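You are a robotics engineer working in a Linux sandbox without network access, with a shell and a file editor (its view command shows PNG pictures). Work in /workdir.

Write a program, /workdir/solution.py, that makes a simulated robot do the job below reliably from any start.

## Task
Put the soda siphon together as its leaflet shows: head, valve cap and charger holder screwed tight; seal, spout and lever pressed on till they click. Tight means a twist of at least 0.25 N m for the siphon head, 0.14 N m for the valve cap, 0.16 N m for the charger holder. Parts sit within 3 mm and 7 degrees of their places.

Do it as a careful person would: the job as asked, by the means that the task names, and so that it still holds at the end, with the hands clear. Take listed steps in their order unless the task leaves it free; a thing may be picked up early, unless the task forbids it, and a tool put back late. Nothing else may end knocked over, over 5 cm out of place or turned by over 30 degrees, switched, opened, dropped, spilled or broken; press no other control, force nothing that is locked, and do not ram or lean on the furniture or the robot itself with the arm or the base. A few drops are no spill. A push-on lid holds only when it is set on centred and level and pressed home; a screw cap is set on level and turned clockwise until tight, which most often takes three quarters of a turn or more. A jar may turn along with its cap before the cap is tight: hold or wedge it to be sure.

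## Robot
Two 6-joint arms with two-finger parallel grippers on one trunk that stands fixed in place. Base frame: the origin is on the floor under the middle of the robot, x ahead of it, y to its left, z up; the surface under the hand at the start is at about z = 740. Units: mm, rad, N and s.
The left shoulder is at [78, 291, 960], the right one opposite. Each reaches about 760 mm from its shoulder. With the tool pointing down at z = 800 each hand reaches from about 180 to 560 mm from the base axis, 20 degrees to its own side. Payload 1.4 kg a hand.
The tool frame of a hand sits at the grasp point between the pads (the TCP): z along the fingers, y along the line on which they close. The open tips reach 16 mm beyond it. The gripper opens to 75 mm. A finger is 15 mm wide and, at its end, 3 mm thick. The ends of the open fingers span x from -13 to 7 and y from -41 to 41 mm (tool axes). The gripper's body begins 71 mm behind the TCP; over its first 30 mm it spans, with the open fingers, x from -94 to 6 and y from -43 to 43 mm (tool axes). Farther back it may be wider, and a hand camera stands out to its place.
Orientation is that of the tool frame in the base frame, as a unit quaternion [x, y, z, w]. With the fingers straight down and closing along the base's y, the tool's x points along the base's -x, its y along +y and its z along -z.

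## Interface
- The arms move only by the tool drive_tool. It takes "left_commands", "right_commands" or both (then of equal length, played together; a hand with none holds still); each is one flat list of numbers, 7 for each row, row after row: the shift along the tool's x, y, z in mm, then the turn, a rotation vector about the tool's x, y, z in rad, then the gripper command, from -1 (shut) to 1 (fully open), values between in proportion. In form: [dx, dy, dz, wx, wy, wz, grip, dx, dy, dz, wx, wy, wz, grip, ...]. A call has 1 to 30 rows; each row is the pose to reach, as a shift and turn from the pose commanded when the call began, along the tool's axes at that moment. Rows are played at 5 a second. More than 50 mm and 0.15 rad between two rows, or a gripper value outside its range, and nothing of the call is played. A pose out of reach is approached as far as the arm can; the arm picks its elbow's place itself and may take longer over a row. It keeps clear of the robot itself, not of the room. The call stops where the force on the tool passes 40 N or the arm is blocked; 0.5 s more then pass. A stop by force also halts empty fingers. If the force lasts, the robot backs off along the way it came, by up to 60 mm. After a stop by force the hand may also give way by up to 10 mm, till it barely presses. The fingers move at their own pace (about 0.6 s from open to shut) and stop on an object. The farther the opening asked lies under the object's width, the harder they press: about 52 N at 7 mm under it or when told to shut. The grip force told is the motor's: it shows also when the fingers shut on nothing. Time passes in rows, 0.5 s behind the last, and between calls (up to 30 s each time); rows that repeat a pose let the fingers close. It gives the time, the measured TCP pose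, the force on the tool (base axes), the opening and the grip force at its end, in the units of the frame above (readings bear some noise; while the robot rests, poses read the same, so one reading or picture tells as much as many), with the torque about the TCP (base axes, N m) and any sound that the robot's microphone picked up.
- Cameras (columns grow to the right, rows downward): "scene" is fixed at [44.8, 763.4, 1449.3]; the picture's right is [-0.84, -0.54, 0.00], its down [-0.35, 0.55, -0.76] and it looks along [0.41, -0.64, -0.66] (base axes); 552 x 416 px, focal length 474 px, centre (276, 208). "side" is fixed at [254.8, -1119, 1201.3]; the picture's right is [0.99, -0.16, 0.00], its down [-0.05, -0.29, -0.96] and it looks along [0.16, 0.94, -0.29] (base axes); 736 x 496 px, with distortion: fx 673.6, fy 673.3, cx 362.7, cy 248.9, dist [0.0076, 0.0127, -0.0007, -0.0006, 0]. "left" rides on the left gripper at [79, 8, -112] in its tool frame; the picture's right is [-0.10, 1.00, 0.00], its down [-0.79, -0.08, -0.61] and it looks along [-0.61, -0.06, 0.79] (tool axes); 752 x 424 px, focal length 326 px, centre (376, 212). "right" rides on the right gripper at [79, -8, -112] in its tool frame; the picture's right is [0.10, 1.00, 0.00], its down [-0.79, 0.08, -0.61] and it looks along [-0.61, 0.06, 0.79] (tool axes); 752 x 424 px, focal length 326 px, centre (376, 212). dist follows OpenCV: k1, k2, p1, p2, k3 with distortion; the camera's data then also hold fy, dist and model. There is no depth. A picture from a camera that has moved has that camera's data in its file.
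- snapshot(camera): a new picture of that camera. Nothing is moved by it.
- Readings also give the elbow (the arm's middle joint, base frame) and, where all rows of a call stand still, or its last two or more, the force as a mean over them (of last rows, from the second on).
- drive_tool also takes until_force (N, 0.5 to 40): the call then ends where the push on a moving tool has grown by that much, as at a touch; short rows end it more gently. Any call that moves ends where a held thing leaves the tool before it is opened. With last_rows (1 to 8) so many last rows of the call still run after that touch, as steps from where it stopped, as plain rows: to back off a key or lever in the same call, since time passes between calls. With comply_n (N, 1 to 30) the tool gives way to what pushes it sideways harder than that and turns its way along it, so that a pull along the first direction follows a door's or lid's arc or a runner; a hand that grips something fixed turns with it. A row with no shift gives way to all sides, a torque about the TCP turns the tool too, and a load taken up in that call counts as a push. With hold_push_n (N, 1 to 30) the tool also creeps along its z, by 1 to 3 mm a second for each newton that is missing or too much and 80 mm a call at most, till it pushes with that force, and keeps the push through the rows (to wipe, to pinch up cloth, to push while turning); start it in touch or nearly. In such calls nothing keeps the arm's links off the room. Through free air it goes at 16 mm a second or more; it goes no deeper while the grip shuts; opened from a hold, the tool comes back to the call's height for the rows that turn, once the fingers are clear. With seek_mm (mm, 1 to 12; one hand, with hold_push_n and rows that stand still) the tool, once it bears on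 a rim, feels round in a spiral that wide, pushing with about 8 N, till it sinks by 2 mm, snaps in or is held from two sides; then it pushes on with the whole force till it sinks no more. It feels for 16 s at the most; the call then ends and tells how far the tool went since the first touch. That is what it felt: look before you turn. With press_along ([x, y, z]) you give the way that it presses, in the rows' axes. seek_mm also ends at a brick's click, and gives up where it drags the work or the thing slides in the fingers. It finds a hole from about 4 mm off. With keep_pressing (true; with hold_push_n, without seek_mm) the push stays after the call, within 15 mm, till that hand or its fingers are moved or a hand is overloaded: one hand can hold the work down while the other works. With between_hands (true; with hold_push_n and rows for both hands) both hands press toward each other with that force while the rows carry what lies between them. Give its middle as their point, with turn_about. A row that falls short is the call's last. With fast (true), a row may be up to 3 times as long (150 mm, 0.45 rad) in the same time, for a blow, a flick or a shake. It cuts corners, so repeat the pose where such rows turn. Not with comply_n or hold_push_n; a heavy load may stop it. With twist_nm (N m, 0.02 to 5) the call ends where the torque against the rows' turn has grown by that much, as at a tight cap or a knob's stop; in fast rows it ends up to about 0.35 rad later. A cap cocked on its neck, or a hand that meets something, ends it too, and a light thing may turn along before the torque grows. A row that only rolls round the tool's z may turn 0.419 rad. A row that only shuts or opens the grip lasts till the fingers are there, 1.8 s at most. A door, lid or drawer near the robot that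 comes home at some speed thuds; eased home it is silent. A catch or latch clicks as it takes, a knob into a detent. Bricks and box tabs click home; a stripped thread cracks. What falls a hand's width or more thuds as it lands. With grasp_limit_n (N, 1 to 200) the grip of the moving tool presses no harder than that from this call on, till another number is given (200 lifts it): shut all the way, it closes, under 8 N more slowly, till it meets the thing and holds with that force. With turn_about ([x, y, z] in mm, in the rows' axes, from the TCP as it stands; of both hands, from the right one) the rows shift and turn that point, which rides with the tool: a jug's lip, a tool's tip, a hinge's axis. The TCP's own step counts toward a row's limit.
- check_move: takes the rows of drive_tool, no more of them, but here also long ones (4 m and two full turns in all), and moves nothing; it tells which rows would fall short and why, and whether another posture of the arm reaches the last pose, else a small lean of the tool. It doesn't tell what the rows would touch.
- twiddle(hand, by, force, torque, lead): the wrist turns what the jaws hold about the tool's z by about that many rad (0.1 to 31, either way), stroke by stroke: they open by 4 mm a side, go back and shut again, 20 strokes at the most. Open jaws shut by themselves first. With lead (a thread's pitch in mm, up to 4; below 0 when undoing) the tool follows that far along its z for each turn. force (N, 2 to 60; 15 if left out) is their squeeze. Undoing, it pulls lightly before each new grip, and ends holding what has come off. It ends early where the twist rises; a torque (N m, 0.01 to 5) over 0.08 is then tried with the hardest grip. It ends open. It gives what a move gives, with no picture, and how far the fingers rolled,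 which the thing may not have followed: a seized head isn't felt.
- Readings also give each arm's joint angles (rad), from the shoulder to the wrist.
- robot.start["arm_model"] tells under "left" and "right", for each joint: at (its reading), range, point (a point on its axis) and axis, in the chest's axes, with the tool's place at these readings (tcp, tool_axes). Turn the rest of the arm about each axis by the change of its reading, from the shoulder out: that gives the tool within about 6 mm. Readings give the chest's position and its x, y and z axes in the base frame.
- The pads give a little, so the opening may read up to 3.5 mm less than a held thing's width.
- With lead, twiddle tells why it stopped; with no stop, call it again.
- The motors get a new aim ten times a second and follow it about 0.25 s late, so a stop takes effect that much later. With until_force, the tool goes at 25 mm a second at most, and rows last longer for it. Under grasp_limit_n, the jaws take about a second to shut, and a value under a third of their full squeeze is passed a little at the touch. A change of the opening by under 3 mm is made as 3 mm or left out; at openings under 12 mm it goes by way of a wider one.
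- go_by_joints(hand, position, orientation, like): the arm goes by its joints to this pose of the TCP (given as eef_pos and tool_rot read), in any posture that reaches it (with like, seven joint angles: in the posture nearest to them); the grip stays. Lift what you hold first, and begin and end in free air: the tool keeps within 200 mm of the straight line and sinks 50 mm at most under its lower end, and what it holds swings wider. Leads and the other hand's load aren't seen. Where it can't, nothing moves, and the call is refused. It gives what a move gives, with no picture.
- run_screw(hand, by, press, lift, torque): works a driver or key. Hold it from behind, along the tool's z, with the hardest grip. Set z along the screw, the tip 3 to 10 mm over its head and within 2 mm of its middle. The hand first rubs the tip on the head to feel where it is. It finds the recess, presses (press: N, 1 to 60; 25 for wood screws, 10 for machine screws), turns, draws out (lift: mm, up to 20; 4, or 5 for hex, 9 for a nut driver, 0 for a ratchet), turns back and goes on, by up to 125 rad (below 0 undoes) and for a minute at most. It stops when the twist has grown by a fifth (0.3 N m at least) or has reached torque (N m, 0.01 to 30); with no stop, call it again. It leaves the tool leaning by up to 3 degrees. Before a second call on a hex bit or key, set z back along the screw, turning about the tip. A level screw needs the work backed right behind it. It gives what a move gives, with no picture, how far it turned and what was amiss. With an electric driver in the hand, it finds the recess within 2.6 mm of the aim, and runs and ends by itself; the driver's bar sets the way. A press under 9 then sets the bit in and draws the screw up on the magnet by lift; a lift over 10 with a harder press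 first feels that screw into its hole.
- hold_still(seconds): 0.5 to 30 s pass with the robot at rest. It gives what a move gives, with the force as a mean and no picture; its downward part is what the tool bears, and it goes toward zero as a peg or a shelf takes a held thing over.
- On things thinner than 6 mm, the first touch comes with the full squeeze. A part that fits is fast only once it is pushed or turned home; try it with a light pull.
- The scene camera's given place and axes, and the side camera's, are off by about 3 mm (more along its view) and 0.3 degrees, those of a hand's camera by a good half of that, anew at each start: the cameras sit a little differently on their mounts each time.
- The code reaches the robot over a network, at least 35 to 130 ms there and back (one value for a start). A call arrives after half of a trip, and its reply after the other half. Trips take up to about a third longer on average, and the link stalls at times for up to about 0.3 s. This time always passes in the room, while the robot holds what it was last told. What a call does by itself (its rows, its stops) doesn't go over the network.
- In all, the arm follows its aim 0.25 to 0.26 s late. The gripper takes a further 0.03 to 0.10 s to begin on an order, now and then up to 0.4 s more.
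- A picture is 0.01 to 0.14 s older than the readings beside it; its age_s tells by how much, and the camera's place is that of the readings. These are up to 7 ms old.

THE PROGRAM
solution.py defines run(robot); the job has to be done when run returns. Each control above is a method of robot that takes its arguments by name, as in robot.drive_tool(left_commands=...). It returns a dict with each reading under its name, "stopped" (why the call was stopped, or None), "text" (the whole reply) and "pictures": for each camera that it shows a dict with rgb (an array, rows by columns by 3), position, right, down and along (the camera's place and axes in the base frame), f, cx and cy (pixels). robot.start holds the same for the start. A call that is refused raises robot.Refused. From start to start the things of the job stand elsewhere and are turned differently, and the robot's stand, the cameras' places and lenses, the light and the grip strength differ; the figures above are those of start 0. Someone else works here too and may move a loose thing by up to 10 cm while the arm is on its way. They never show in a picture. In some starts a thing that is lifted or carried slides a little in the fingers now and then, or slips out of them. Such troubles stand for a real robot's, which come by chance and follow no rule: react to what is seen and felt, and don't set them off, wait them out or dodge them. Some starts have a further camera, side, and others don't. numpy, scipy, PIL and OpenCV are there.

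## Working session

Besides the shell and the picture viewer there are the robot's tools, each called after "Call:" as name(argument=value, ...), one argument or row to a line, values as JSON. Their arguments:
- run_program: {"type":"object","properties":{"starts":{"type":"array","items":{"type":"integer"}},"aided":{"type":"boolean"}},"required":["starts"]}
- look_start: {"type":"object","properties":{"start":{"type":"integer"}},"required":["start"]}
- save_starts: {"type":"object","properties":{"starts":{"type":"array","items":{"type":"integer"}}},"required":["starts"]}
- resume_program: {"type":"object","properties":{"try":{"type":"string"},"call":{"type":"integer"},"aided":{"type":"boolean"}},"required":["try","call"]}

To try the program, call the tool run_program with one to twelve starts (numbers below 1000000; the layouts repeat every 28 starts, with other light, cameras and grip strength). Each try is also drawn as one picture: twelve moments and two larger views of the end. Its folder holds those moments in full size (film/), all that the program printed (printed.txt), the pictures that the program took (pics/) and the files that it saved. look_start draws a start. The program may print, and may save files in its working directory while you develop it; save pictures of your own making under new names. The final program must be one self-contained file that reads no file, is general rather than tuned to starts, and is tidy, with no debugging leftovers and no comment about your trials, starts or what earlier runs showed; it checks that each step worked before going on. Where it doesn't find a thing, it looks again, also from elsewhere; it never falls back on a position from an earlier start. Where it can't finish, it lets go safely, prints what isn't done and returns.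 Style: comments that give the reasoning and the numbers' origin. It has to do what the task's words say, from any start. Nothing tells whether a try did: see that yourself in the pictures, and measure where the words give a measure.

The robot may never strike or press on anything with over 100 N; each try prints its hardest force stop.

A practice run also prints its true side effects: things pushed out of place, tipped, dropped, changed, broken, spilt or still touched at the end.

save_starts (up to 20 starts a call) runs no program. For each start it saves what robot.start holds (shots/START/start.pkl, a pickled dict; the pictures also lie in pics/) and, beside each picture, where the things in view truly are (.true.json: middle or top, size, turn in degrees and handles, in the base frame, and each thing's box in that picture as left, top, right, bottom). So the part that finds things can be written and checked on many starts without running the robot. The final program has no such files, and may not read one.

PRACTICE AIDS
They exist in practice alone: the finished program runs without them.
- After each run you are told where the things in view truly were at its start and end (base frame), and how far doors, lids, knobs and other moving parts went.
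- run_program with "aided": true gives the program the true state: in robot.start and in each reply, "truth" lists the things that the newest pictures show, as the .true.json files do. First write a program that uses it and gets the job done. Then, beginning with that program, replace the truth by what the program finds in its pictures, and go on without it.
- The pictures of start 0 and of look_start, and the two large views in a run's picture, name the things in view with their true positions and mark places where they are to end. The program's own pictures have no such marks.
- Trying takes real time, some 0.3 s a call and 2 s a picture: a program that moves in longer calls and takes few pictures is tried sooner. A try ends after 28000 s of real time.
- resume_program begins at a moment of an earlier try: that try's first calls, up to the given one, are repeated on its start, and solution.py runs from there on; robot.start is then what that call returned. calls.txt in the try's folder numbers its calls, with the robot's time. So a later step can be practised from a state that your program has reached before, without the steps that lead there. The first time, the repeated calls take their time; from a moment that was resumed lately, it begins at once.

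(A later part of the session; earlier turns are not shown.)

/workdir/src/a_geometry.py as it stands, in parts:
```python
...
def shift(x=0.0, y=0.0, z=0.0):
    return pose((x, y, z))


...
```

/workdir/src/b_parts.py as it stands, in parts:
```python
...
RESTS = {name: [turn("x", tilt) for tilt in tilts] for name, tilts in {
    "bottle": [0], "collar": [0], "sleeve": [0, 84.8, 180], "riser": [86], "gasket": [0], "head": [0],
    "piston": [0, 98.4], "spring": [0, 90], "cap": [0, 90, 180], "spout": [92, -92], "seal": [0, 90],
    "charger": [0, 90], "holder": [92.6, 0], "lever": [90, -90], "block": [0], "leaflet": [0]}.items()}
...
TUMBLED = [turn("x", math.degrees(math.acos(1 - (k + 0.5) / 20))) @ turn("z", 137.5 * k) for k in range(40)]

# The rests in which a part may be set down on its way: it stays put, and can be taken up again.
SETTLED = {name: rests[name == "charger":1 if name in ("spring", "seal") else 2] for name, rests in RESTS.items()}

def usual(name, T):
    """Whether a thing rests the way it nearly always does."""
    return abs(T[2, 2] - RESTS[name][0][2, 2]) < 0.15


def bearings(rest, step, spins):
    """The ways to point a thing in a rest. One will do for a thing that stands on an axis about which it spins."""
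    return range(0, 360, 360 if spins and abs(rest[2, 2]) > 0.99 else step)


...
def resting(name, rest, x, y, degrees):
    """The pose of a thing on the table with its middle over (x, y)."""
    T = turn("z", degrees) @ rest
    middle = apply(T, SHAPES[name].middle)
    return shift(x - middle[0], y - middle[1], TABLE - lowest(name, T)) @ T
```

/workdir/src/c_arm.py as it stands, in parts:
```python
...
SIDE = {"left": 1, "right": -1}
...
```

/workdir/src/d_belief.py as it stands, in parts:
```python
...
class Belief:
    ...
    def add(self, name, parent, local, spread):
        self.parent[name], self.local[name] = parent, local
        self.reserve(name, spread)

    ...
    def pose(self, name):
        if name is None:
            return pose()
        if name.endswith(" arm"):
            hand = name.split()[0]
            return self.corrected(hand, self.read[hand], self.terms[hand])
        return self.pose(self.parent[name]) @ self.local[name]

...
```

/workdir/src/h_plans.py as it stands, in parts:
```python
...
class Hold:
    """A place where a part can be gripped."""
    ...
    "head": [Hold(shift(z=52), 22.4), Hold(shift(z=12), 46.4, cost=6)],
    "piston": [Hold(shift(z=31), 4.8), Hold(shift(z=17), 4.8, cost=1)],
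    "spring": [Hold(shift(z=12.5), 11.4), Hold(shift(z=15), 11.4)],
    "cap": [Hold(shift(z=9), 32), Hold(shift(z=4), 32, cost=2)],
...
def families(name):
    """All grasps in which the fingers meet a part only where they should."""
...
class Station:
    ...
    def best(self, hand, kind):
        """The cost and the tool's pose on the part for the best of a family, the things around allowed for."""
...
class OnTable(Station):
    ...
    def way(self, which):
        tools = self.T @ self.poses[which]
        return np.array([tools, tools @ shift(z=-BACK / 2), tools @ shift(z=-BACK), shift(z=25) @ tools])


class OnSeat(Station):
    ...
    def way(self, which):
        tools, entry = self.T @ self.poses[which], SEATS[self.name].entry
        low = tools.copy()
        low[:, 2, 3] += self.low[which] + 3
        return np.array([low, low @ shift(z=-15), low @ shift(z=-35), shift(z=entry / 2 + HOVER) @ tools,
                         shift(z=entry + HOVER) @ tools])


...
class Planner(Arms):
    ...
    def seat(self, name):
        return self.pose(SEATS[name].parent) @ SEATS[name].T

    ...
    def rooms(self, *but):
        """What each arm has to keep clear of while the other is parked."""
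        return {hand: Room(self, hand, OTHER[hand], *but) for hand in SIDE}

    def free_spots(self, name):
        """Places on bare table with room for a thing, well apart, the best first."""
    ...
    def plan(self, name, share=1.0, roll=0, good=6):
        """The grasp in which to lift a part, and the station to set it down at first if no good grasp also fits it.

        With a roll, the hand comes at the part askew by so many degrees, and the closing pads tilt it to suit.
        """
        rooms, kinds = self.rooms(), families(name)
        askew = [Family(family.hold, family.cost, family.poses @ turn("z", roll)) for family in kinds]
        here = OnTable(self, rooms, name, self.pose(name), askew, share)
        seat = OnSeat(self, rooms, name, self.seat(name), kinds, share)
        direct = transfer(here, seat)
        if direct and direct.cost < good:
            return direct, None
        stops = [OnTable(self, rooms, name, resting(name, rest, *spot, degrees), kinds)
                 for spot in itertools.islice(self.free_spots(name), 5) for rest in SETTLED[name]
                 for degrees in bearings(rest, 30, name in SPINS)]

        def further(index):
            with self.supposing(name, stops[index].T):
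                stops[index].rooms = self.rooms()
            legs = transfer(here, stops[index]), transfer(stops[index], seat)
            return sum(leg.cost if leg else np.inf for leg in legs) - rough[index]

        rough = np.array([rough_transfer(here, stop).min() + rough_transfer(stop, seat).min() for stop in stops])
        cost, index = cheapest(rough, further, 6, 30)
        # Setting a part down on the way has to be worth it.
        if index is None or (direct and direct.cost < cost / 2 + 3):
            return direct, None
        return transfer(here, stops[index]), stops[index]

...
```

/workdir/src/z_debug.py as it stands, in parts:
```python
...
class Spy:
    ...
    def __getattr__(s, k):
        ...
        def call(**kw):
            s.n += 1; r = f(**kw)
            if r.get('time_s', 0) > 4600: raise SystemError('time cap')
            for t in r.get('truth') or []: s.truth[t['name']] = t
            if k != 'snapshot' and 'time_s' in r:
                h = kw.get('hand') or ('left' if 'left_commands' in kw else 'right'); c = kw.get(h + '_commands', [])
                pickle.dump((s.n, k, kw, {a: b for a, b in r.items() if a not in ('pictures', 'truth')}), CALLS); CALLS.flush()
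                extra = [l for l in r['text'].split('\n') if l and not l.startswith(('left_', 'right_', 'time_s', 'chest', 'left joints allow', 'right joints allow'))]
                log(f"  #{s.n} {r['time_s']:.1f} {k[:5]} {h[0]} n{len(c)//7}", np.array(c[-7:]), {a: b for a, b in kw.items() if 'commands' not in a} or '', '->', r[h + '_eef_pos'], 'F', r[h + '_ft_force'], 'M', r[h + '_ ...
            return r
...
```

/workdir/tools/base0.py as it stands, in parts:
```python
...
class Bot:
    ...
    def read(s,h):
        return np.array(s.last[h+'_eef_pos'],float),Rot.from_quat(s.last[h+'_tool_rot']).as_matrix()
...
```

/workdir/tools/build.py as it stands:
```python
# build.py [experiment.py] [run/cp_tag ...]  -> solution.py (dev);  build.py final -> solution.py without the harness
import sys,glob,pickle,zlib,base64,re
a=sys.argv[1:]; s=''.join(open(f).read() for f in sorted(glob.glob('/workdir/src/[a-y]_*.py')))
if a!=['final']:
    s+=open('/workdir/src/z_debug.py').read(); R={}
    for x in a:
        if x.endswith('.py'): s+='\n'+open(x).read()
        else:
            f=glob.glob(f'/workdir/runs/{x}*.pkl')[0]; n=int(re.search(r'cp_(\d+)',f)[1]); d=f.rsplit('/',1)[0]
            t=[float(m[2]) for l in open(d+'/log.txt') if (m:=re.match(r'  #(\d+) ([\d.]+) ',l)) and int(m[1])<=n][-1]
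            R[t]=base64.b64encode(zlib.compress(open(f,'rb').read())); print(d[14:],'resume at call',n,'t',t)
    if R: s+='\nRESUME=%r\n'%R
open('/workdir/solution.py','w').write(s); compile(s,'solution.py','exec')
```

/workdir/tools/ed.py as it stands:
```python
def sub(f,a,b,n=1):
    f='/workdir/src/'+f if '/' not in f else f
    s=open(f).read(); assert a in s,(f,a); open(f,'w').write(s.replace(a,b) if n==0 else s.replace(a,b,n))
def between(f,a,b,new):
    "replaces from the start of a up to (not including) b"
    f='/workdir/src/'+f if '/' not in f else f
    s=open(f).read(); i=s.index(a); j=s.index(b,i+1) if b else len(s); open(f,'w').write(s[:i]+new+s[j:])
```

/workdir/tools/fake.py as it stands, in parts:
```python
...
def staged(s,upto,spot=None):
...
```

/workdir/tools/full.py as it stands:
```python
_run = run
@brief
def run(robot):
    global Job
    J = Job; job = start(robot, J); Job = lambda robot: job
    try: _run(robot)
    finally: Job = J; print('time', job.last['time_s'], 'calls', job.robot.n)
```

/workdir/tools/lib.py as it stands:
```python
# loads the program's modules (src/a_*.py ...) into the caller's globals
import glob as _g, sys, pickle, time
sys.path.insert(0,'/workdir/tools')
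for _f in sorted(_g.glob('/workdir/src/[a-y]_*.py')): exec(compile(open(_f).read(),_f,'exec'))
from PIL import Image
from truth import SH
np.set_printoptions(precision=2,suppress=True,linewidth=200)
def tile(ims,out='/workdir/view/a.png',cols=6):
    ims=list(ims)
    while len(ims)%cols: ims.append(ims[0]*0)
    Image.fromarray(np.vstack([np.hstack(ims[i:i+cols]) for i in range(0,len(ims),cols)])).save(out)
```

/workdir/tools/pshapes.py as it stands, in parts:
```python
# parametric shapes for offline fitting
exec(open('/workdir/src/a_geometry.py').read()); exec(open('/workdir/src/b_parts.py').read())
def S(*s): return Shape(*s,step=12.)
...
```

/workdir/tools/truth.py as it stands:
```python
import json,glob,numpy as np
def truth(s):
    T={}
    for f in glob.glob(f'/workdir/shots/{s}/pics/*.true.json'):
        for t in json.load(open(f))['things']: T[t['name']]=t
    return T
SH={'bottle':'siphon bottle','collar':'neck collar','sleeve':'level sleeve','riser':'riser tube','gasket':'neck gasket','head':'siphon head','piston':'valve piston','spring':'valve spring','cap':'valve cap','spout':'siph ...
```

```bash
cd /workdir; export OPENBLAS_NUM_THREADS=1; cat > /tmp/b.py <<'EOF'
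exec(open('/workdir/tools/fake.py').read())
ch=np.random.default_rng(int(sys.argv[1]))
for name,k in eval(sys.argv[2]):
 for s in (0,5,13):
  w=staged(s,name); spots=list(itertools.islice(w.free_spots(name),5)); at=spots[ch.integers(len(spots))]
  w.local[name]=resting(name,RESTS[name][k],*at,ch.uniform(0,360)); out=[]; t=time.time()
  for good in (6,12,99):
    g,stop=next((p for p in (w.plan(name,*way,good) for way in ((1,0),(0.45,0))) if p[0]),(None,None)); out.append((g and (g.hand,float(round(g.cost,1)),float(g.hold.frame[2,3])),stop and float(round(stop.T[2,2],1))))
    if not stop: break
    w.local[name]=stop.T
  print(name,k,s,at,out,round(time.time()-t),flush=True)
EOF
python /tmp/b.py 1 "[('piston',1),('spring',1),('seal',1)]" > /tmp/a.txt & python /tmp/b.py 2 "[('sleeve',2),('charger',1),('holder',1),('spring',1)]"; wait; cat /tmp/a.txt
```

```text
sleeve 2 0 [510 150] [(('left', 6.4, 46.0), 0.1), (('right', 2.9, 57.4), None)] 7
sleeve 2 5 [ 430 -100] [(('right', 6.1, 46.0), 0.1), (('left', 2.9, 57.4), None)] 8
sleeve 2 13 [290 -10] [(('right', 6.4, 46.0), 0.1), (('right', 3.0, 57.4), None)] 8
charger 1 0 [400 -60] [(('right', 4.2, 46.0), None)] 1
charger 1 5 [480 -90] [(('right', 1.4, 46.0), None)] 1
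charger 1 13 [400 -30] [(('right', 1.9, 46.0), None)] 0
holder 1 0 [420  80] [(('left', 1.8, 48.0), None)] 1
holder 1 5 [ 390 -130] [(('left', 2.0, 48.0), None)] 1
holder 1 13 [480 -90] [(('left', 2.2, 48.0), None)] 1
spring 1 0 [ 400 -120] [(('right', 4.0, 15.0), None)] 1
spring 1 5 [410 -90] [(None, None)] 16
spring 1 13 [300   0] [(None, None)] 18
piston 1 0 [ 430 -130] [(None, None)] 21
piston 1 5 [290  20] [(None, None)] 26
piston 1 13 [540 -30] [(None, None)] 13
spring 1 0 [490 -60] [(None, None)] 11
spring 1 5 [410 -90] [(('right', 4.4, 15.0), None)] 1
spring 1 13 [ 370 -140] [(('right', 4.0, 15.0), None)] 1
seal 1 0 [390 -40] [(None, None)] 14
seal 1 5 [390 -10] [(None, None)] 14
seal 1 13 [480 -50] [(('left', 4.9, 10.5), None)] 1
```

```bash
cd /workdir; export OPENBLAS_NUM_THREADS=1; cat > /tmp/b.py <<'EOF'
exec(open('/workdir/tools/fake.py').read())
for name in sys.argv[1:]:
  w=staged(5,name); kinds=families(name); at=next(w.free_spots(name))
  def leans(st):
    out={}
    for r,h in enumerate(SIDE):
      for i,k in enumerate(kinds):
        if np.isfinite(st.rough[r,i]) and np.isfinite(st.best(h,i)[0]):
            key=(float(k.hold.frame[2,3]),float(round(9-5*(k.cost-k.hold.cost),1))); out.setdefault(key,set()).add(round(math.degrees(math.atan2(-k.poses[0][0,2],-k.poses[0][2,2]))))
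    return {k:sorted(v) for k,v in out.items()}
  for share in (1,.45):
    print(name,share,'seat',leans(OnSeat(w,w.rooms(),name,w.seat(name),kinds,share)))
    for k,ds in ((0,(0,)),(1,(0,90,180))):
     for d in ds:
      w.local[name]=resting(name,RESTS[name][k],*at,d); print('  ',k,d,leans(OnTable(w,w.rooms(),name,w.pose(name),kinds,share)))
EOF
python /tmp/b.py piston spring > /tmp/a.txt & python /tmp/b.py seal; wait; cat /tmp/a.txt; grep -n "FINGER_SECTIONS" -A3 src/c_arm.py | head -20
```

```text
seal 1 seat {(10.5, 3.5): [-90, -80, -70, -60, -50, -40, -30, -20, -10, 10, 20, 30, 40], (10.5, 6.0): [-90, -80], (10.5, 9.0): [-90], (11.7, 3.5): [-90, -80, -70, -60, -50, -40, -30, -20, 10, 20, 30, 40, 50], (11.7, 6.0): [-90, -80, -70, -60, -20, -10, 10, 20, 30, 40], (11.7, 9.0): [-90, -80]}
   0 0 {(10.5, 9.0): [-50, -10, 0, 10, 40], (10.5, 6.0): [-50, -40, -30, -20, -10, 0, 10, 20, 30, 40], (10.5, 3.5): [-50, -40, -30, -20, -10, 0, 10, 20, 30, 40], (11.7, 9.0): [-50, -40, -30, -20, -10, 0, 10, 20, 30, 40], (11.7, 6.0): [-50, -40, -30, -20, -10, 0, 10, 20, 30, 40], (11.7, 3.5): [-50, -40, -30, -20, -10, 0, 10, 20, 30, 40]}
   1 0 {(10.5, 6.0): [40, 50, 60], (10.5, 3.5): [40, 50, 60], (11.7, 6.0): [40, 50, 60], (11.7, 3.5): [40, 50, 60]}
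   1 90 {(10.5, 6.0): [-140, -130, -120, -110, -100, -90, -80], (10.5, 3.5): [-140, -130, -120, -110, -100, -90, -80], (11.7, 6.0): [-140, -130, -120, -110, -100, -90, -80], (11.7, 3.5): [-140, -130, -120, -110, -100, -90, -80]}
   1 180 {(10.5, 6.0): [-140, -130, -120], (10.5, 3.5): [-140, -130, -120], (11.7, 6.0): [-140, -130, -120], (11.7, 3.5): [-140, -130, -120]}
seal 0.45 seat {(10.5, 3.5): [-90, -80, -70, -60, -50, -40, -30, -20, -10, 10, 20, 30, 40], (10.5, 6.0): [-90, -80, -70, -10, 10, 20], (10.5, 9.0): [-90, -80], (11.7, 3.5): [-90, -80, -70, -60, -50, -40, -30, -20, -10, 10, 20, 30, 40, 50], (11.7, 6.0): [-90, -80, -70, -60, -50, -40, -30, -20, -10, 10, 20, 30, 40], (11.7, 9.0): [-100, -90, -80, -70]}
   0 0 {(10.5, 9.0): [-50, -10, 0, 10, 40], (10.5, 6.0): [-50, -40, -30, -20, -10, 0, 10, 20, 30, 40], (10.5, 3.5): [-50, -40, -30, -20, -10, 0, 10, 20, 30, 40], (11.7, 9.0): [-50, -40, -30, -20, -10, 0, 10, 20, 30, 40], (11.7, 6.0): [-50, -40, -30, -20, -10, 0, 10, 20, 30, 40], (11.7, 3.5): [-50, -40, -30, -20, -10, 0, 10, 20, 30, 40]}
   1 0 {(10.5, 6.0): [40, 50, 60], (10.5, 3.5): [40, 50, 60], (11.7, 6.0): [40, 50, 60], (11.7, 3.5): [40, 50, 60]}
   1 90 {(10.5, 6.0): [-140, -130, -120, -110, -100, -90, -80], (10.5, 3.5): [-140, -130, -120, -110, -100, -90, -80], (11.7, 6.0): [-140, -130, -120, -110, -100, -90, -80], (11.7, 3.5): [-140, -130, -120, -110, -100, -90, -80]}
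   1 180 {(11.7, 3.5): [-140, -130, -120, 110], (10.5, 6.0): [-140, -130, -120], (10.5, 3.5): [-140, -130, -120], (11.7, 6.0): [-140, -130, -120]}
piston 1 seat {(31.0, 9.0): [-90, -80, -70, -60, -50, -40, -30, -20, -10, 10, 20, 30, 40, 50, 60, 70, 80], (31.0, 6.0): [-90, -80, -70, -60, -50, -40, -30, -20, -10, 10, 20, 30, 40, 50, 60, 70, 80], (31.0, 3.5): [-90, -80, -70, -60, -50, -40, -30, -20, -10, 10, 20, 30, 40, 50, 60, 70, 80], (17.0, 3.5): [-90, -80, -70, -60, -50, -40, -30, -20, -10, 10, 20, 30, 40, 50, 60], (17.0, 6.0): [-90, -80, -70, -60, -50, -40, -30, -20, -10, 10, 20, 30, 40, 50], (17.0, 9.0): [-90, -80, -70, -60, -50]}
   0 0 {(31.0, 9.0): [-60, -50, -40, -30, -20, -10, 0, 10, 20, 30, 40, 50], (31.0, 6.0): [-60, -50, -40, -30, -20, -10, 0, 10, 20, 30, 40, 50], (31.0, 3.5): [-60, -50, -40, -30, -20, -10, 0, 10, 20, 30, 40, 50], (17.0, 6.0): [-50, -40, -30, -20, -10, 0, 10, 20, 30, 40], (17.0, 3.5): [-50, -40, -30, -20, -10, 0, 10, 20, 30, 40], (17.0, 9.0): [-50, 0]}
   1 0 {}
   1 90 {(17.0, 3.5): [-100]}
   1 180 {}
piston 0.45 seat {(31.0, 9.0): [-90, -80, -70, -60, -50, -40, -30, -20, -10, 10, 20, 30, 40, 50, 60, 70, 80], (31.0, 6.0): [-90, -80, -70, -60, -50, -40, -30, -20, -10, 10, 20, 30, 40, 50, 60, 70, 80], (31.0, 3.5): [-90, -80, -70, -60, -50, -40, -30, -20, -10, 10, 20, 30, 40, 50, 60, 70, 80], (17.0, 6.0): [-90, -80, -70, -60, -50, -40, -30, -20, -10, 10, 20, 30, 40, 50, 60], (17.0, 3.5): [-90, -80, -70, -60, -50, -40, -30, -20, -10, 10, 20, 30, 40, 50, 60], (17.0, 9.0): [-90, -80, -70, -60, -50]}
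   0 0 {(31.0, 9.0): [-60, -50, -40, -30, -20, -10, 0, 10, 20, 30, 40, 50], (31.0, 6.0): [-60, -50, -40, -30, -20, -10, 0, 10, 20, 30, 40, 50], (31.0, 3.5): [-60, -50, -40, -30, -20, -10, 0, 10, 20, 30, 40, 50], (17.0, 6.0): [-50, -40, -30, -20, -10, 0, 10, 20, 30, 40], (17.0, 3.5): [-50, -40, -30, -20, -10, 0, 10, 20, 30, 40], (17.0, 9.0): [-50, 0]}
   1 0 {}
   1 90 {(17.0, 3.5): [-100]}
   1 180 {}
spring 1 seat {(12.5, 3.5): [-90, -80, -70, -60, -50, -40, -30, -20, -10, 10, 20, 30, 40], (12.5, 6.0): [-90, -80, -70, -10, 10], (12.5, 9.0): [-90, -80], (15.0, 6.0): [-90, -80, -70, -60, -50, -40, -30, -20, -10, 10, 20, 30, 40, 50], (15.0, 3.5): [-90, -80, -70, -60, -50, -40, -30, -20, -10, 10, 20, 30, 40, 50], (15.0, 9.0): [-90, -80, -70, -60]}
   0 0 {(12.5, 9.0): [-50, -40, -30, -20, -10, 0, 10, 20, 30, 40], (12.5, 6.0): [-50, -40, -30, -20, -10, 0, 10, 20, 30, 40], (12.5, 3.5): [-50, -40, -30, -20, -10, 0, 10, 20, 30, 40], (15.0, 9.0): [-50, -40, -30, -20, -10, 0, 10, 20, 30, 40], (15.0, 6.0): [-50, -40, -30, -20, -10, 0, 10, 20, 30, 40], (15.0, 3.5): [-50, -40, -30, -20, -10, 0, 10, 20, 30, 40]}
   1 0 {}
   1 90 {(12.5, 3.5): [-100, -90], (15.0, 3.5): [-100, -90]}
   1 180 {}
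spring 0.45 seat {(12.5, 3.5): [-90, -80, -70, -60, -50, -40, -30, -20, -10, 10, 20, 30, 40, 50], (12.5, 6.0): [-90, -80, -70, -60, -50, -40, -30, -20, -10, 10, 20, 30, 40], (12.5, 9.0): [-90, -80, -70], (15.0, 3.5): [-90, -80, -70, -60, -50, -40, -30, -20, -10, 10, 20, 30, 40, 50, 60], (15.0, 9.0): [-90, -80, -70, -60, -50, -40, -30, -20, -10, 10, 20, 30, 40, 50], (15.0, 6.0): [-90, -80, -70, -60, -50, -40, -30, -20, -10, 10, 20, 30, 40, 50]}
   0 0 {(12.5, 9.0): [-50, -40, -30, -20, -10, 0, 10, 20, 30, 40], (12.5, 6.0): [-50, -40, -30, -20, -10, 0, 10, 20, 30, 40], (12.5, 3.5): [-50, -40, -30, -20, -10, 0, 10, 20, 30, 40], (15.0, 9.0): [-50, -40, -30, -20, -10, 0, 10, 20, 30, 40], (15.0, 6.0): [-50, -40, -30, -20, -10, 0, 10, 20, 30, 40], (15.0, 3.5): [-50, -40, -30, -20, -10, 0, 10, 20, 30, 40]}
   1 0 {}
   1 90 {(12.5, 3.5): [-100, -90], (15.0, 3.5): [-100, -90]}
   1 180 {}
113:FINGER_SECTIONS = [(16, -3.4, 1.9), (8.8, -11.7, 3.8), (-12.3, -26.6, 7.5), (-38, -43.9, 18.3), (-54, -64, 25),
114-                   (-71, -94, 25)]
115-
116-
--
120:    return [Block(ROBOT, section(*a) + section(*b)) for a, b in zip(FINGER_SECTIONS, FINGER_SECTIONS[1:])]
121-
122-
123-def palm_solids(hand):
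```

```bash
cd /workdir; export OPENBLAS_NUM_THREADS=1; python - <<'EOF'
exec(open('/workdir/tools/ed.py').read())
between('b_parts.py','# The rests in which a part may be set down','def usual','\n')
sub('b_parts.py','def bearings(','''def settled(name, T):
    """The rests in which a part may be set down on its way. The charger would topple; spring and seal may roll."""
    return RESTS[name][name == "charger":1 if name in ("spring", "seal") and usual(name, T) else 2]


def bearings(''')
sub('h_plans.py','for rest in SETTLED[name]','for rest in settled(name, here.T)')
sub('h_plans.py','''"piston": [Hold(shift(z=31), 4.8), Hold(shift(z=17), 4.8, cost=1)],''','''"piston": [Hold(shift(z=31), 4.8), Hold(shift(z=17), 4.8, cost=1), Hold(shift(z=13), 4.8, cost=2),
               Hold(shift(z=3.4), 12.6, cost=3)],''')
sub('h_plans.py','''Hold(shift(z=15), 11.4)],''','''Hold(shift(z=15), 11.4), Hold(shift(z=6.4), 11.4, cost=2)],''')
EOF
sed -n 66,90p src/b_parts.py; grep -n SETTLED src/*.py tools/*.py
cat > /tmp/b.py <<'EOF'
exec(open('/workdir/tools/fake.py').read())
ch=np.random.default_rng(int(sys.argv[1]))
for name,k in eval(sys.argv[2]):
 for s in (0,5,13,20):
  w=staged(s,name); spots=list(itertools.islice(w.free_spots(name),5)); at=spots[ch.integers(len(spots))]; d=ch.uniform(0,360)
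  w.local[name]=resting(name,RESTS[name][k],*at,d); out=[]; t=time.time()
  for good in (6,12,99):
    g,stop=next((p for p in (w.plan(name,*way,good) for way in ((1,0),(0.45,0))) if p[0]),(None,None)); out.append((g and (g.hand,float(round(g.cost,1)),float(g.hold.frame[2,3])),stop and float(round(stop.T[2,2],1))))
    if not stop: break
    w.local[name]=stop.T
  print(name,k,s,at,round(d),w.pose('bottle')[:2,3],out,round(time.time()-t),flush=True)
EOF
python /tmp/b.py 1 "[('piston',1),('spring',1)]" > /tmp/a.txt & python /tmp/b.py 2 "[('seal',1),('piston',1),('spring',1)]"; wait; cat /tmp/a.txt
```

```text
# How each may rest on the table, by its turn about its x axis; the usual way first. The odd angles
# are those of a part lying on its wide end and its narrow one.
RESTS = {name: [turn("x", tilt) for tilt in tilts] for name, tilts in {
    "bottle": [0], "collar": [0], "sleeve": [0, 84.8, 180], "riser": [86], "gasket": [0], "head": [0],
    "piston": [0, 98.4], "spring": [0, 90], "cap": [0, 90, 180], "spout": [92, -92], "seal": [0, 90],
    "charger": [0, 90], "holder": [92.6, 0], "lever": [90, -90], "block": [0], "leaflet": [0]}.items()}
RESTS["head"].append(turn("x", 90) @ turn("z", -9))
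# A head that has fallen may lie almost any way: these are 40 ways, evenly spread along a golden spiral.
TUMBLED = [turn("x", math.degrees(math.acos(1 - (k + 0.5) / 20))) @ turn("z", 137.5 * k) for k in range(40)]


def usual(name, T):
    """Whether a thing rests the way it nearly always does."""
    return abs(T[2, 2] - RESTS[name][0][2, 2]) < 0.15


def settled(name, T):
    """The rests in which a part may be set down on its way. The charger would topple; spring and seal may roll."""
    return RESTS[name][name == "charger":1 if name in ("spring", "seal") and usual(name, T) else 2]


def bearings(rest, step, spins):
    """The ways to point a thing in a rest. One will do for a thing that stands on an axis about which it spins."""
    return range(0, 360, 360 if spins and abs(rest[2, 2]) > 0.99 else step)
seal 1 0 [480 -80] 107 [270.  20.] [(('right', 2.3, 10.5), 0.0), (('left', 3.5, 10.5), None)] 6
seal 1 5 [ 390 -100] 293 [370. 100.] [(('left', 3.6, 10.5), None)] 1
seal 1 13 [470  40] 216 [350.  90.] [(('right', 4.1, 10.5), 0.0), (('right', 3.5, 10.5), None)] 6
seal 1 20 [390   0] 262 [270.  50.] [(('right', 2.6, 10.5), 0.0), (('right', 3.5, 10.5), None)] 6
piston 1 0 [500 -70] 20 [270.  20.] [(('right', 9.9, 13.0), None)] 3
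piston 1 5 [420   0] 99 [370. 100.] [(('right', 4.2, 17.0), -0.1), (('right', 9.1, 13.0), None)] 7
piston 1 13 [460 -80] 202 [350.  90.] [(('right', 9.1, 13.0), None)] 4
piston 1 20 [310 -60] 54 [270.  50.] [(('right', 9.1, 13.0), None)] 5
spring 1 0 [420 120] 241 [270.  20.] [(('left', 2.7, 15.0), 0.0), (('left', 4.0, 15.0), None)] 4
spring 1 5 [310  20] 152 [370. 100.] [(None, None)] 41
spring 1 13 [440 -80] 348 [350.  90.] [(('right', 2.7, 15.0), 0.0), (('right', 4.0, 15.0), None)] 6
spring 1 20 [320 -60] 246 [270.  50.] [(('right', 2.7, 15.0), 0.0), (('right', 4.0, 15.0), None)] 6
piston 1 0 [ 430 -130] 342 [270.  20.] [(('right', 6.6, 3.4), -0.1), (('left', 11.0, 13.0), None)] 9
piston 1 5 [290  20] 52 [370. 100.] [(('left', 9.9, 13.0), None)] 8
piston 1 13 [540 -30] 112 [350.  90.] [(('right', 5.9, 3.4), -0.1), (('left', 10.6, 13.0), None)] 9
piston 1 20 [ 480 -110] 152 [270.  50.] [(('right', 4.2, 17.0), -0.1), (('right', 11.2, 13.0), None)] 8
spring 1 0 [470  30] 147 [270.  20.] [(('left', 4.0, 15.0), None)] 1
spring 1 5 [ 320 -100] 198 [370. 100.] [(('right', 5.5, 15.0), None)] 1
spring 1 13 [390   0] 271 [350.  90.] [(('right', 3.6, 15.0), 0.0), (('right', 4.0, 15.0), None)] 5
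spring 1 20 [390   0] 194 [270.  50.] [(('left', 2.7, 15.0), 0.0), (('left', 4.1, 15.0), None)] 4
```

```bash
cd /workdir; export OPENBLAS_NUM_THREADS=1; cat tools/t_dry.py | head -60; (timeout 400 python tools/t_dry.py 0 3 > /tmp/a.txt 2>&1 &  timeout 400 python tools/t_dry.py 0 051_start2976 > /tmp/b.txt 2>&1; wait); tail -5 /tmp/a.txt /tmp/b.txt | cut -c1-400
```

```text
# dry run of the whole job with perfect arms and no pictures: finds exceptions, missing plans and routes
exec(open('/workdir/tools/fake.py').read())
import traceback
EDGE={0:230,1:280,2:280,4:320,5:220,6:270,7:310,9:270,10:270,11:370,12:270,15:220,16:220,17:220}
class Fake:
    class Refused(Exception): pass
    def __init__(s,w): s.w=w; s.T={h:w.read[h] for h in SIDE}; s.g=dict.fromkeys(SIDE,75.); s.t=0; s.n=0; s.width=0; s.turned=0; s.catch=0; s.cmd=dict(s.T); s.push=False
    def drive_tool(s,**kw):
        h='left' if 'left_commands' in kw else 'right'; rows=np.reshape(kw[h+'_commands'],(-1,7)); s.n+=1; s.t+=len(rows)/5+.7; stop=None; text=''
        assert len(rows)<=30; P=[pose()]+[pose(r[:3],rot(r[3:6])) for r in rows]
        for a,b in zip(P,P[1:]):
            d=gap(a,b)
            if np.linalg.norm(d[:3])>50 or np.linalg.norm(d[3:])>.15: raise s.Refused(f'row too long {d}')
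        if not(s.w.force[h].any() or s.push): 
            for p in P:
                if leeway(joints(h,s.T[h]@p))<-.05: print('   beyond limits',joints(h,s.T[h]@p)); break
        if not s.push: s.T[h]=s.T[h]@P[-1]
        want=(rows[-1,6]+1)*37.5; s.g[h]=want if want>1 else s.width-1
        if 'twist_nm' in kw:
            s.turned+=1
        r=dict(stopped=stop,text=text,time_s=s.t,heard='snap' if s.push and s.w.force[h][2]<-15 else '')
        for k in SIDE:
            r.update({k+'_eef_pos':s.T[k][:3,3],k+'_tool_rot':Rotation.from_matrix(s.T[k][:3,:3]).as_quat(),k+'_joint angles':np.insert(joints(k,s.T[k]),2,0),k+'_gripper_width':s.g[k],k+'_ft_force':np.zeros(3),k+'_ft_torque':np.array([0,0,.7])})
        return r
class Dry(Job):
    def look(s,hands,*wanted): s.robot.n+=len(hands); return dict.fromkeys(wanted,True)
    def snap(s,h): s.robot.n+=1
    def see(s,p,wanted,others=True): return dict.fromkeys(wanted,True)
    def squeeze(s,name,hand,width,force): s.robot.width=width; super().squeeze(name,hand,width,force)
    def bear(s,h,f):
        s.robot.push=True; r=super().bear(h,f); s.robot.push=False; return r
    def lower(s,name,goal,aside):
        s.robot.catch+=1
        if s.robot.catch<=CATCH: super().lower(name,SEATS[name].entry,aside); return False
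        s.robot.catch=0; return super().lower(name,goal,aside)
    def pick(s,m,g): s.out.append(f'{m[:3]} {g.hand[0]}{g.cost:.1f}/{angle(g.T[:3,2],-UP):.0f}'); super().pick(m,g)
    def turn_siphon(s,d): s.out.append(f'turn{d}'); super().turn_siphon(d)
    def fetch(s,m):
        try: super().fetch(m)
        except Trouble as e:
            pickle.dump((0,{k:v for k,v in s.__dict__.items() if k not in('robot','last','chance','held')}),open(f'/tmp/fetch{n}{m}.pkl','wb')); raise
    def seek(s,m): s.strayed.discard(m)
    def draw_in(s,m): s.out.append('DRAW'); super().draw_in(m)
    def low_way(s,h,g,k):
        p=super().low_way(h,g,k); s.out.append('low '+(str([int((T@s.local['bottle'])[2,3]-TABLE) for T in p[::3]]).replace(' ','') if p else 'NONE')); return p
    def find_swing(s,*a): pass
    def recover(s): s.strayed.clear()
    def view(s,*a):
        v=super().view(*a)
        if not v: s.out.append('NOVIEW')
        return v
    def screw(s,m):
        s.robot.turned=0; super().screw(m)
    def tighten(s,h,mid,tq,d):
        m=[m for m in THREADS if m in s.seated and m not in s.done][0]; t,most=super().tighten(h,mid,tq+(s.wound<1080),d); s.out.append(f'w{s.wound:.0f}+{t:.0f}')
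        return t,most*(s.wound>=1080)
_route=Room.route
def route(s,a,b,m):
    try: return _route(s,a,b,m)
    except Trouble:
tail: option used in invalid context -- 5
```

```bash
cd /workdir; cut -c1-500 /tmp/a.txt /tmp/b.txt | tail -n 20
```

```text
                               ~~~~~~~~~~^^^^^^^^^^^
  File "/workdir/src/i_skills.py", line 383, in sight
    self.verify(name, pictures)
    ~~~~~~~~~~~^^^^^^^^^^^^^^^^
  File "/workdir/src/i_skills.py", line 47, in verify
    if doubtful.get(name) and self.find_upset(name, pictures):
                              ~~~~~~~~~~~~~~~^^^^^^^^^^^^^^^^
  File "/workdir/src/f_sight.py", line 291, in find_upset
    scores = self.rate(name, pictures, changes)
  File "/workdir/src/f_sight.py", line 270, in rate
    fits = [self.match(picture, name)[0] for picture in pictures]
            ~~~~~~~~~~^^^^^^^^^^^^^^^
  File "/workdir/src/f_sight.py", line 97, in match
    T, H = self.pose(name), self.relative(name, self.recall(picture))
                                                ~~~~~~~~~~~^^^^^^^^^
  File "/workdir/src/f_sight.py", line 73, in recall
    self.restore(picture.state)
                 ^^^^^^^^^^^^^
AttributeError: 'NoneType' object has no attribute 'state'
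051_start2976 bot l2.2/50 | low [24,20,20,20,21,27,42,51,38,29,29,28,25,23,25]>[ 390. -200.] | col l2.9/20 | col r2.2/0 | sle r2.5/20 | ris r3.7/60 | gas r3.0/10 | hea r2.7/20 | w1040+44 | w1084+-0 | pis r3.0/40 | spr r4.0/30 | cap r2.4/20 cpu 51 robot 795 calls 527
```

```bash
cd /workdir; export OPENBLAS_NUM_THREADS=1; sed -i 's/    def find_swing(s,\*a): pass/    def find_swing(s,*a): pass\n    def verify(s,*a): pass/' tools/t_dry.py; (timeout 500 python tools/t_dry.py 0 3 19 > /tmp/a.txt 2>&1 &  timeout 500 python tools/t_dry.py 0 051_start2976 052_start3018 > /tmp/b.txt 2>&1; wait); cut -c1-600 /tmp/a.txt /tmp/b.txt | tail -n 20
```

```text
   route right ['press', 'watch', 'view', 'view'] [-0.5  -0.04  1.65  1.29  1.58  0.03] [ 1.22 -0.64  2.25  0.64  1.85  0.32] clear 50.0 26.0 out 275.0 168.0 [ 300. -430. 1030.] [ 181.51  -59.48 1037.18]
3 bot l1.5/30 | low [25,20,20,20,20,20,26,35,35,36,39,40,40,40,35,23]>[300. -80.] | col l2.5/20 | sle l2.6/30 | ris l3.7/80 | gas l7.6/40 | hea l2.9/30 | w1040+44 | w1084+0 | pis l3.2/50 | spr r3.7/20 | cap r2.4/20 | w1040+44 | w1084+0 | spo l3.9/90 | spo l4.6/80 | sea r4.1/20 | cha r0.9/20 | hol r4.7/130 | hol l1.5/90 | w1040+18 | w1057+18 | w1075+18 | w1093+-0 | lev r7.1/40 cpu 116 robot 1728 calls 1164
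19 bot l0.8/10 | low [24,20,20,20]>[330.  70.] | col l2.4/10 | sle l2.6/30 | ris l3.4/70 | gas l3.0/10 | hea r2.9/30 | w1040+44 | w1084+0 | pis r2.8/30 | spr r3.8/30 | cap r2.6/30 | w1040+44 | w1084+0 | spo l6.3/80 | sea r4.6/40 | cha l1.0/30 | hol r1.6/80 | w1039+8 | w1047+8 | w1056+8 | w1064+8 | w1072+8 | w1080+8 | w1088+-0 | lev r2.5/90 cpu 98 robot 1687 calls 1153
051_start2976 bot l2.2/50 | low [24,20,20,20,21,27,42,51,38,29,29,28,25,23,25]>[ 390. -200.] | col l2.9/20 | col r2.2/0 | sle r2.5/20 | ris r3.7/60 | gas r3.0/10 | hea r2.7/20 | w1040+44 | w1084+-0 | pis r3.0/40 | spr r4.0/30 | cap r2.4/20 | w1040+44 | w1084+-0 | turn90 | spo r3.4/60 | sea r4.0/20 | cha r1.0/30 | hol l1.6/90 | w1040+30 | w1070+30 | w1101+-0 | turn240 | lev l5.8/90 cpu 116 robot 1751 calls 1164
052_start3018 bot l1.1/10 | low [24,19,24]>[330. 150.] | col l2.2/0 | sle l2.5/20 | ris l3.4/110 | ris l2.9/70 | gas l3.6/40 | hea l2.9/30 | w1040+44 | w1084+0 | pis l2.7/20 | spr l3.7/20 | cap r2.8/40 | w1040+44 | w1084+0 | spo r2.3/90 | spo r4.6/80 | sea l4.0/20 | cha l1.0/30 | hol r1.5/90 | w1040+30 | w1071+30 | w1101+0 | turn120 | lev r2.2/90 cpu 104 robot 1688 calls 1162
```

```bash
cd /workdir; export OPENBLAS_NUM_THREADS=1; sed -i "s/> 4600: raise/> 4000: raise/" src/z_debug.py; python tools/build.py tools/full.py; python -m py_compile solution.py && wc -l solution.py; grep -c INJECT solution.py; rm -rf /tmp/src_bak14; cp -r src /tmp/src_bak14
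df -h /workdir | tail -1; free -m | head -2
```

```text
2862 solution.py
0
/dev/vda        252G   25G   58G  30% /
               total        used        free      shared  buff/cache   available
Mem:            3984         467        3091          13         721        3517
```

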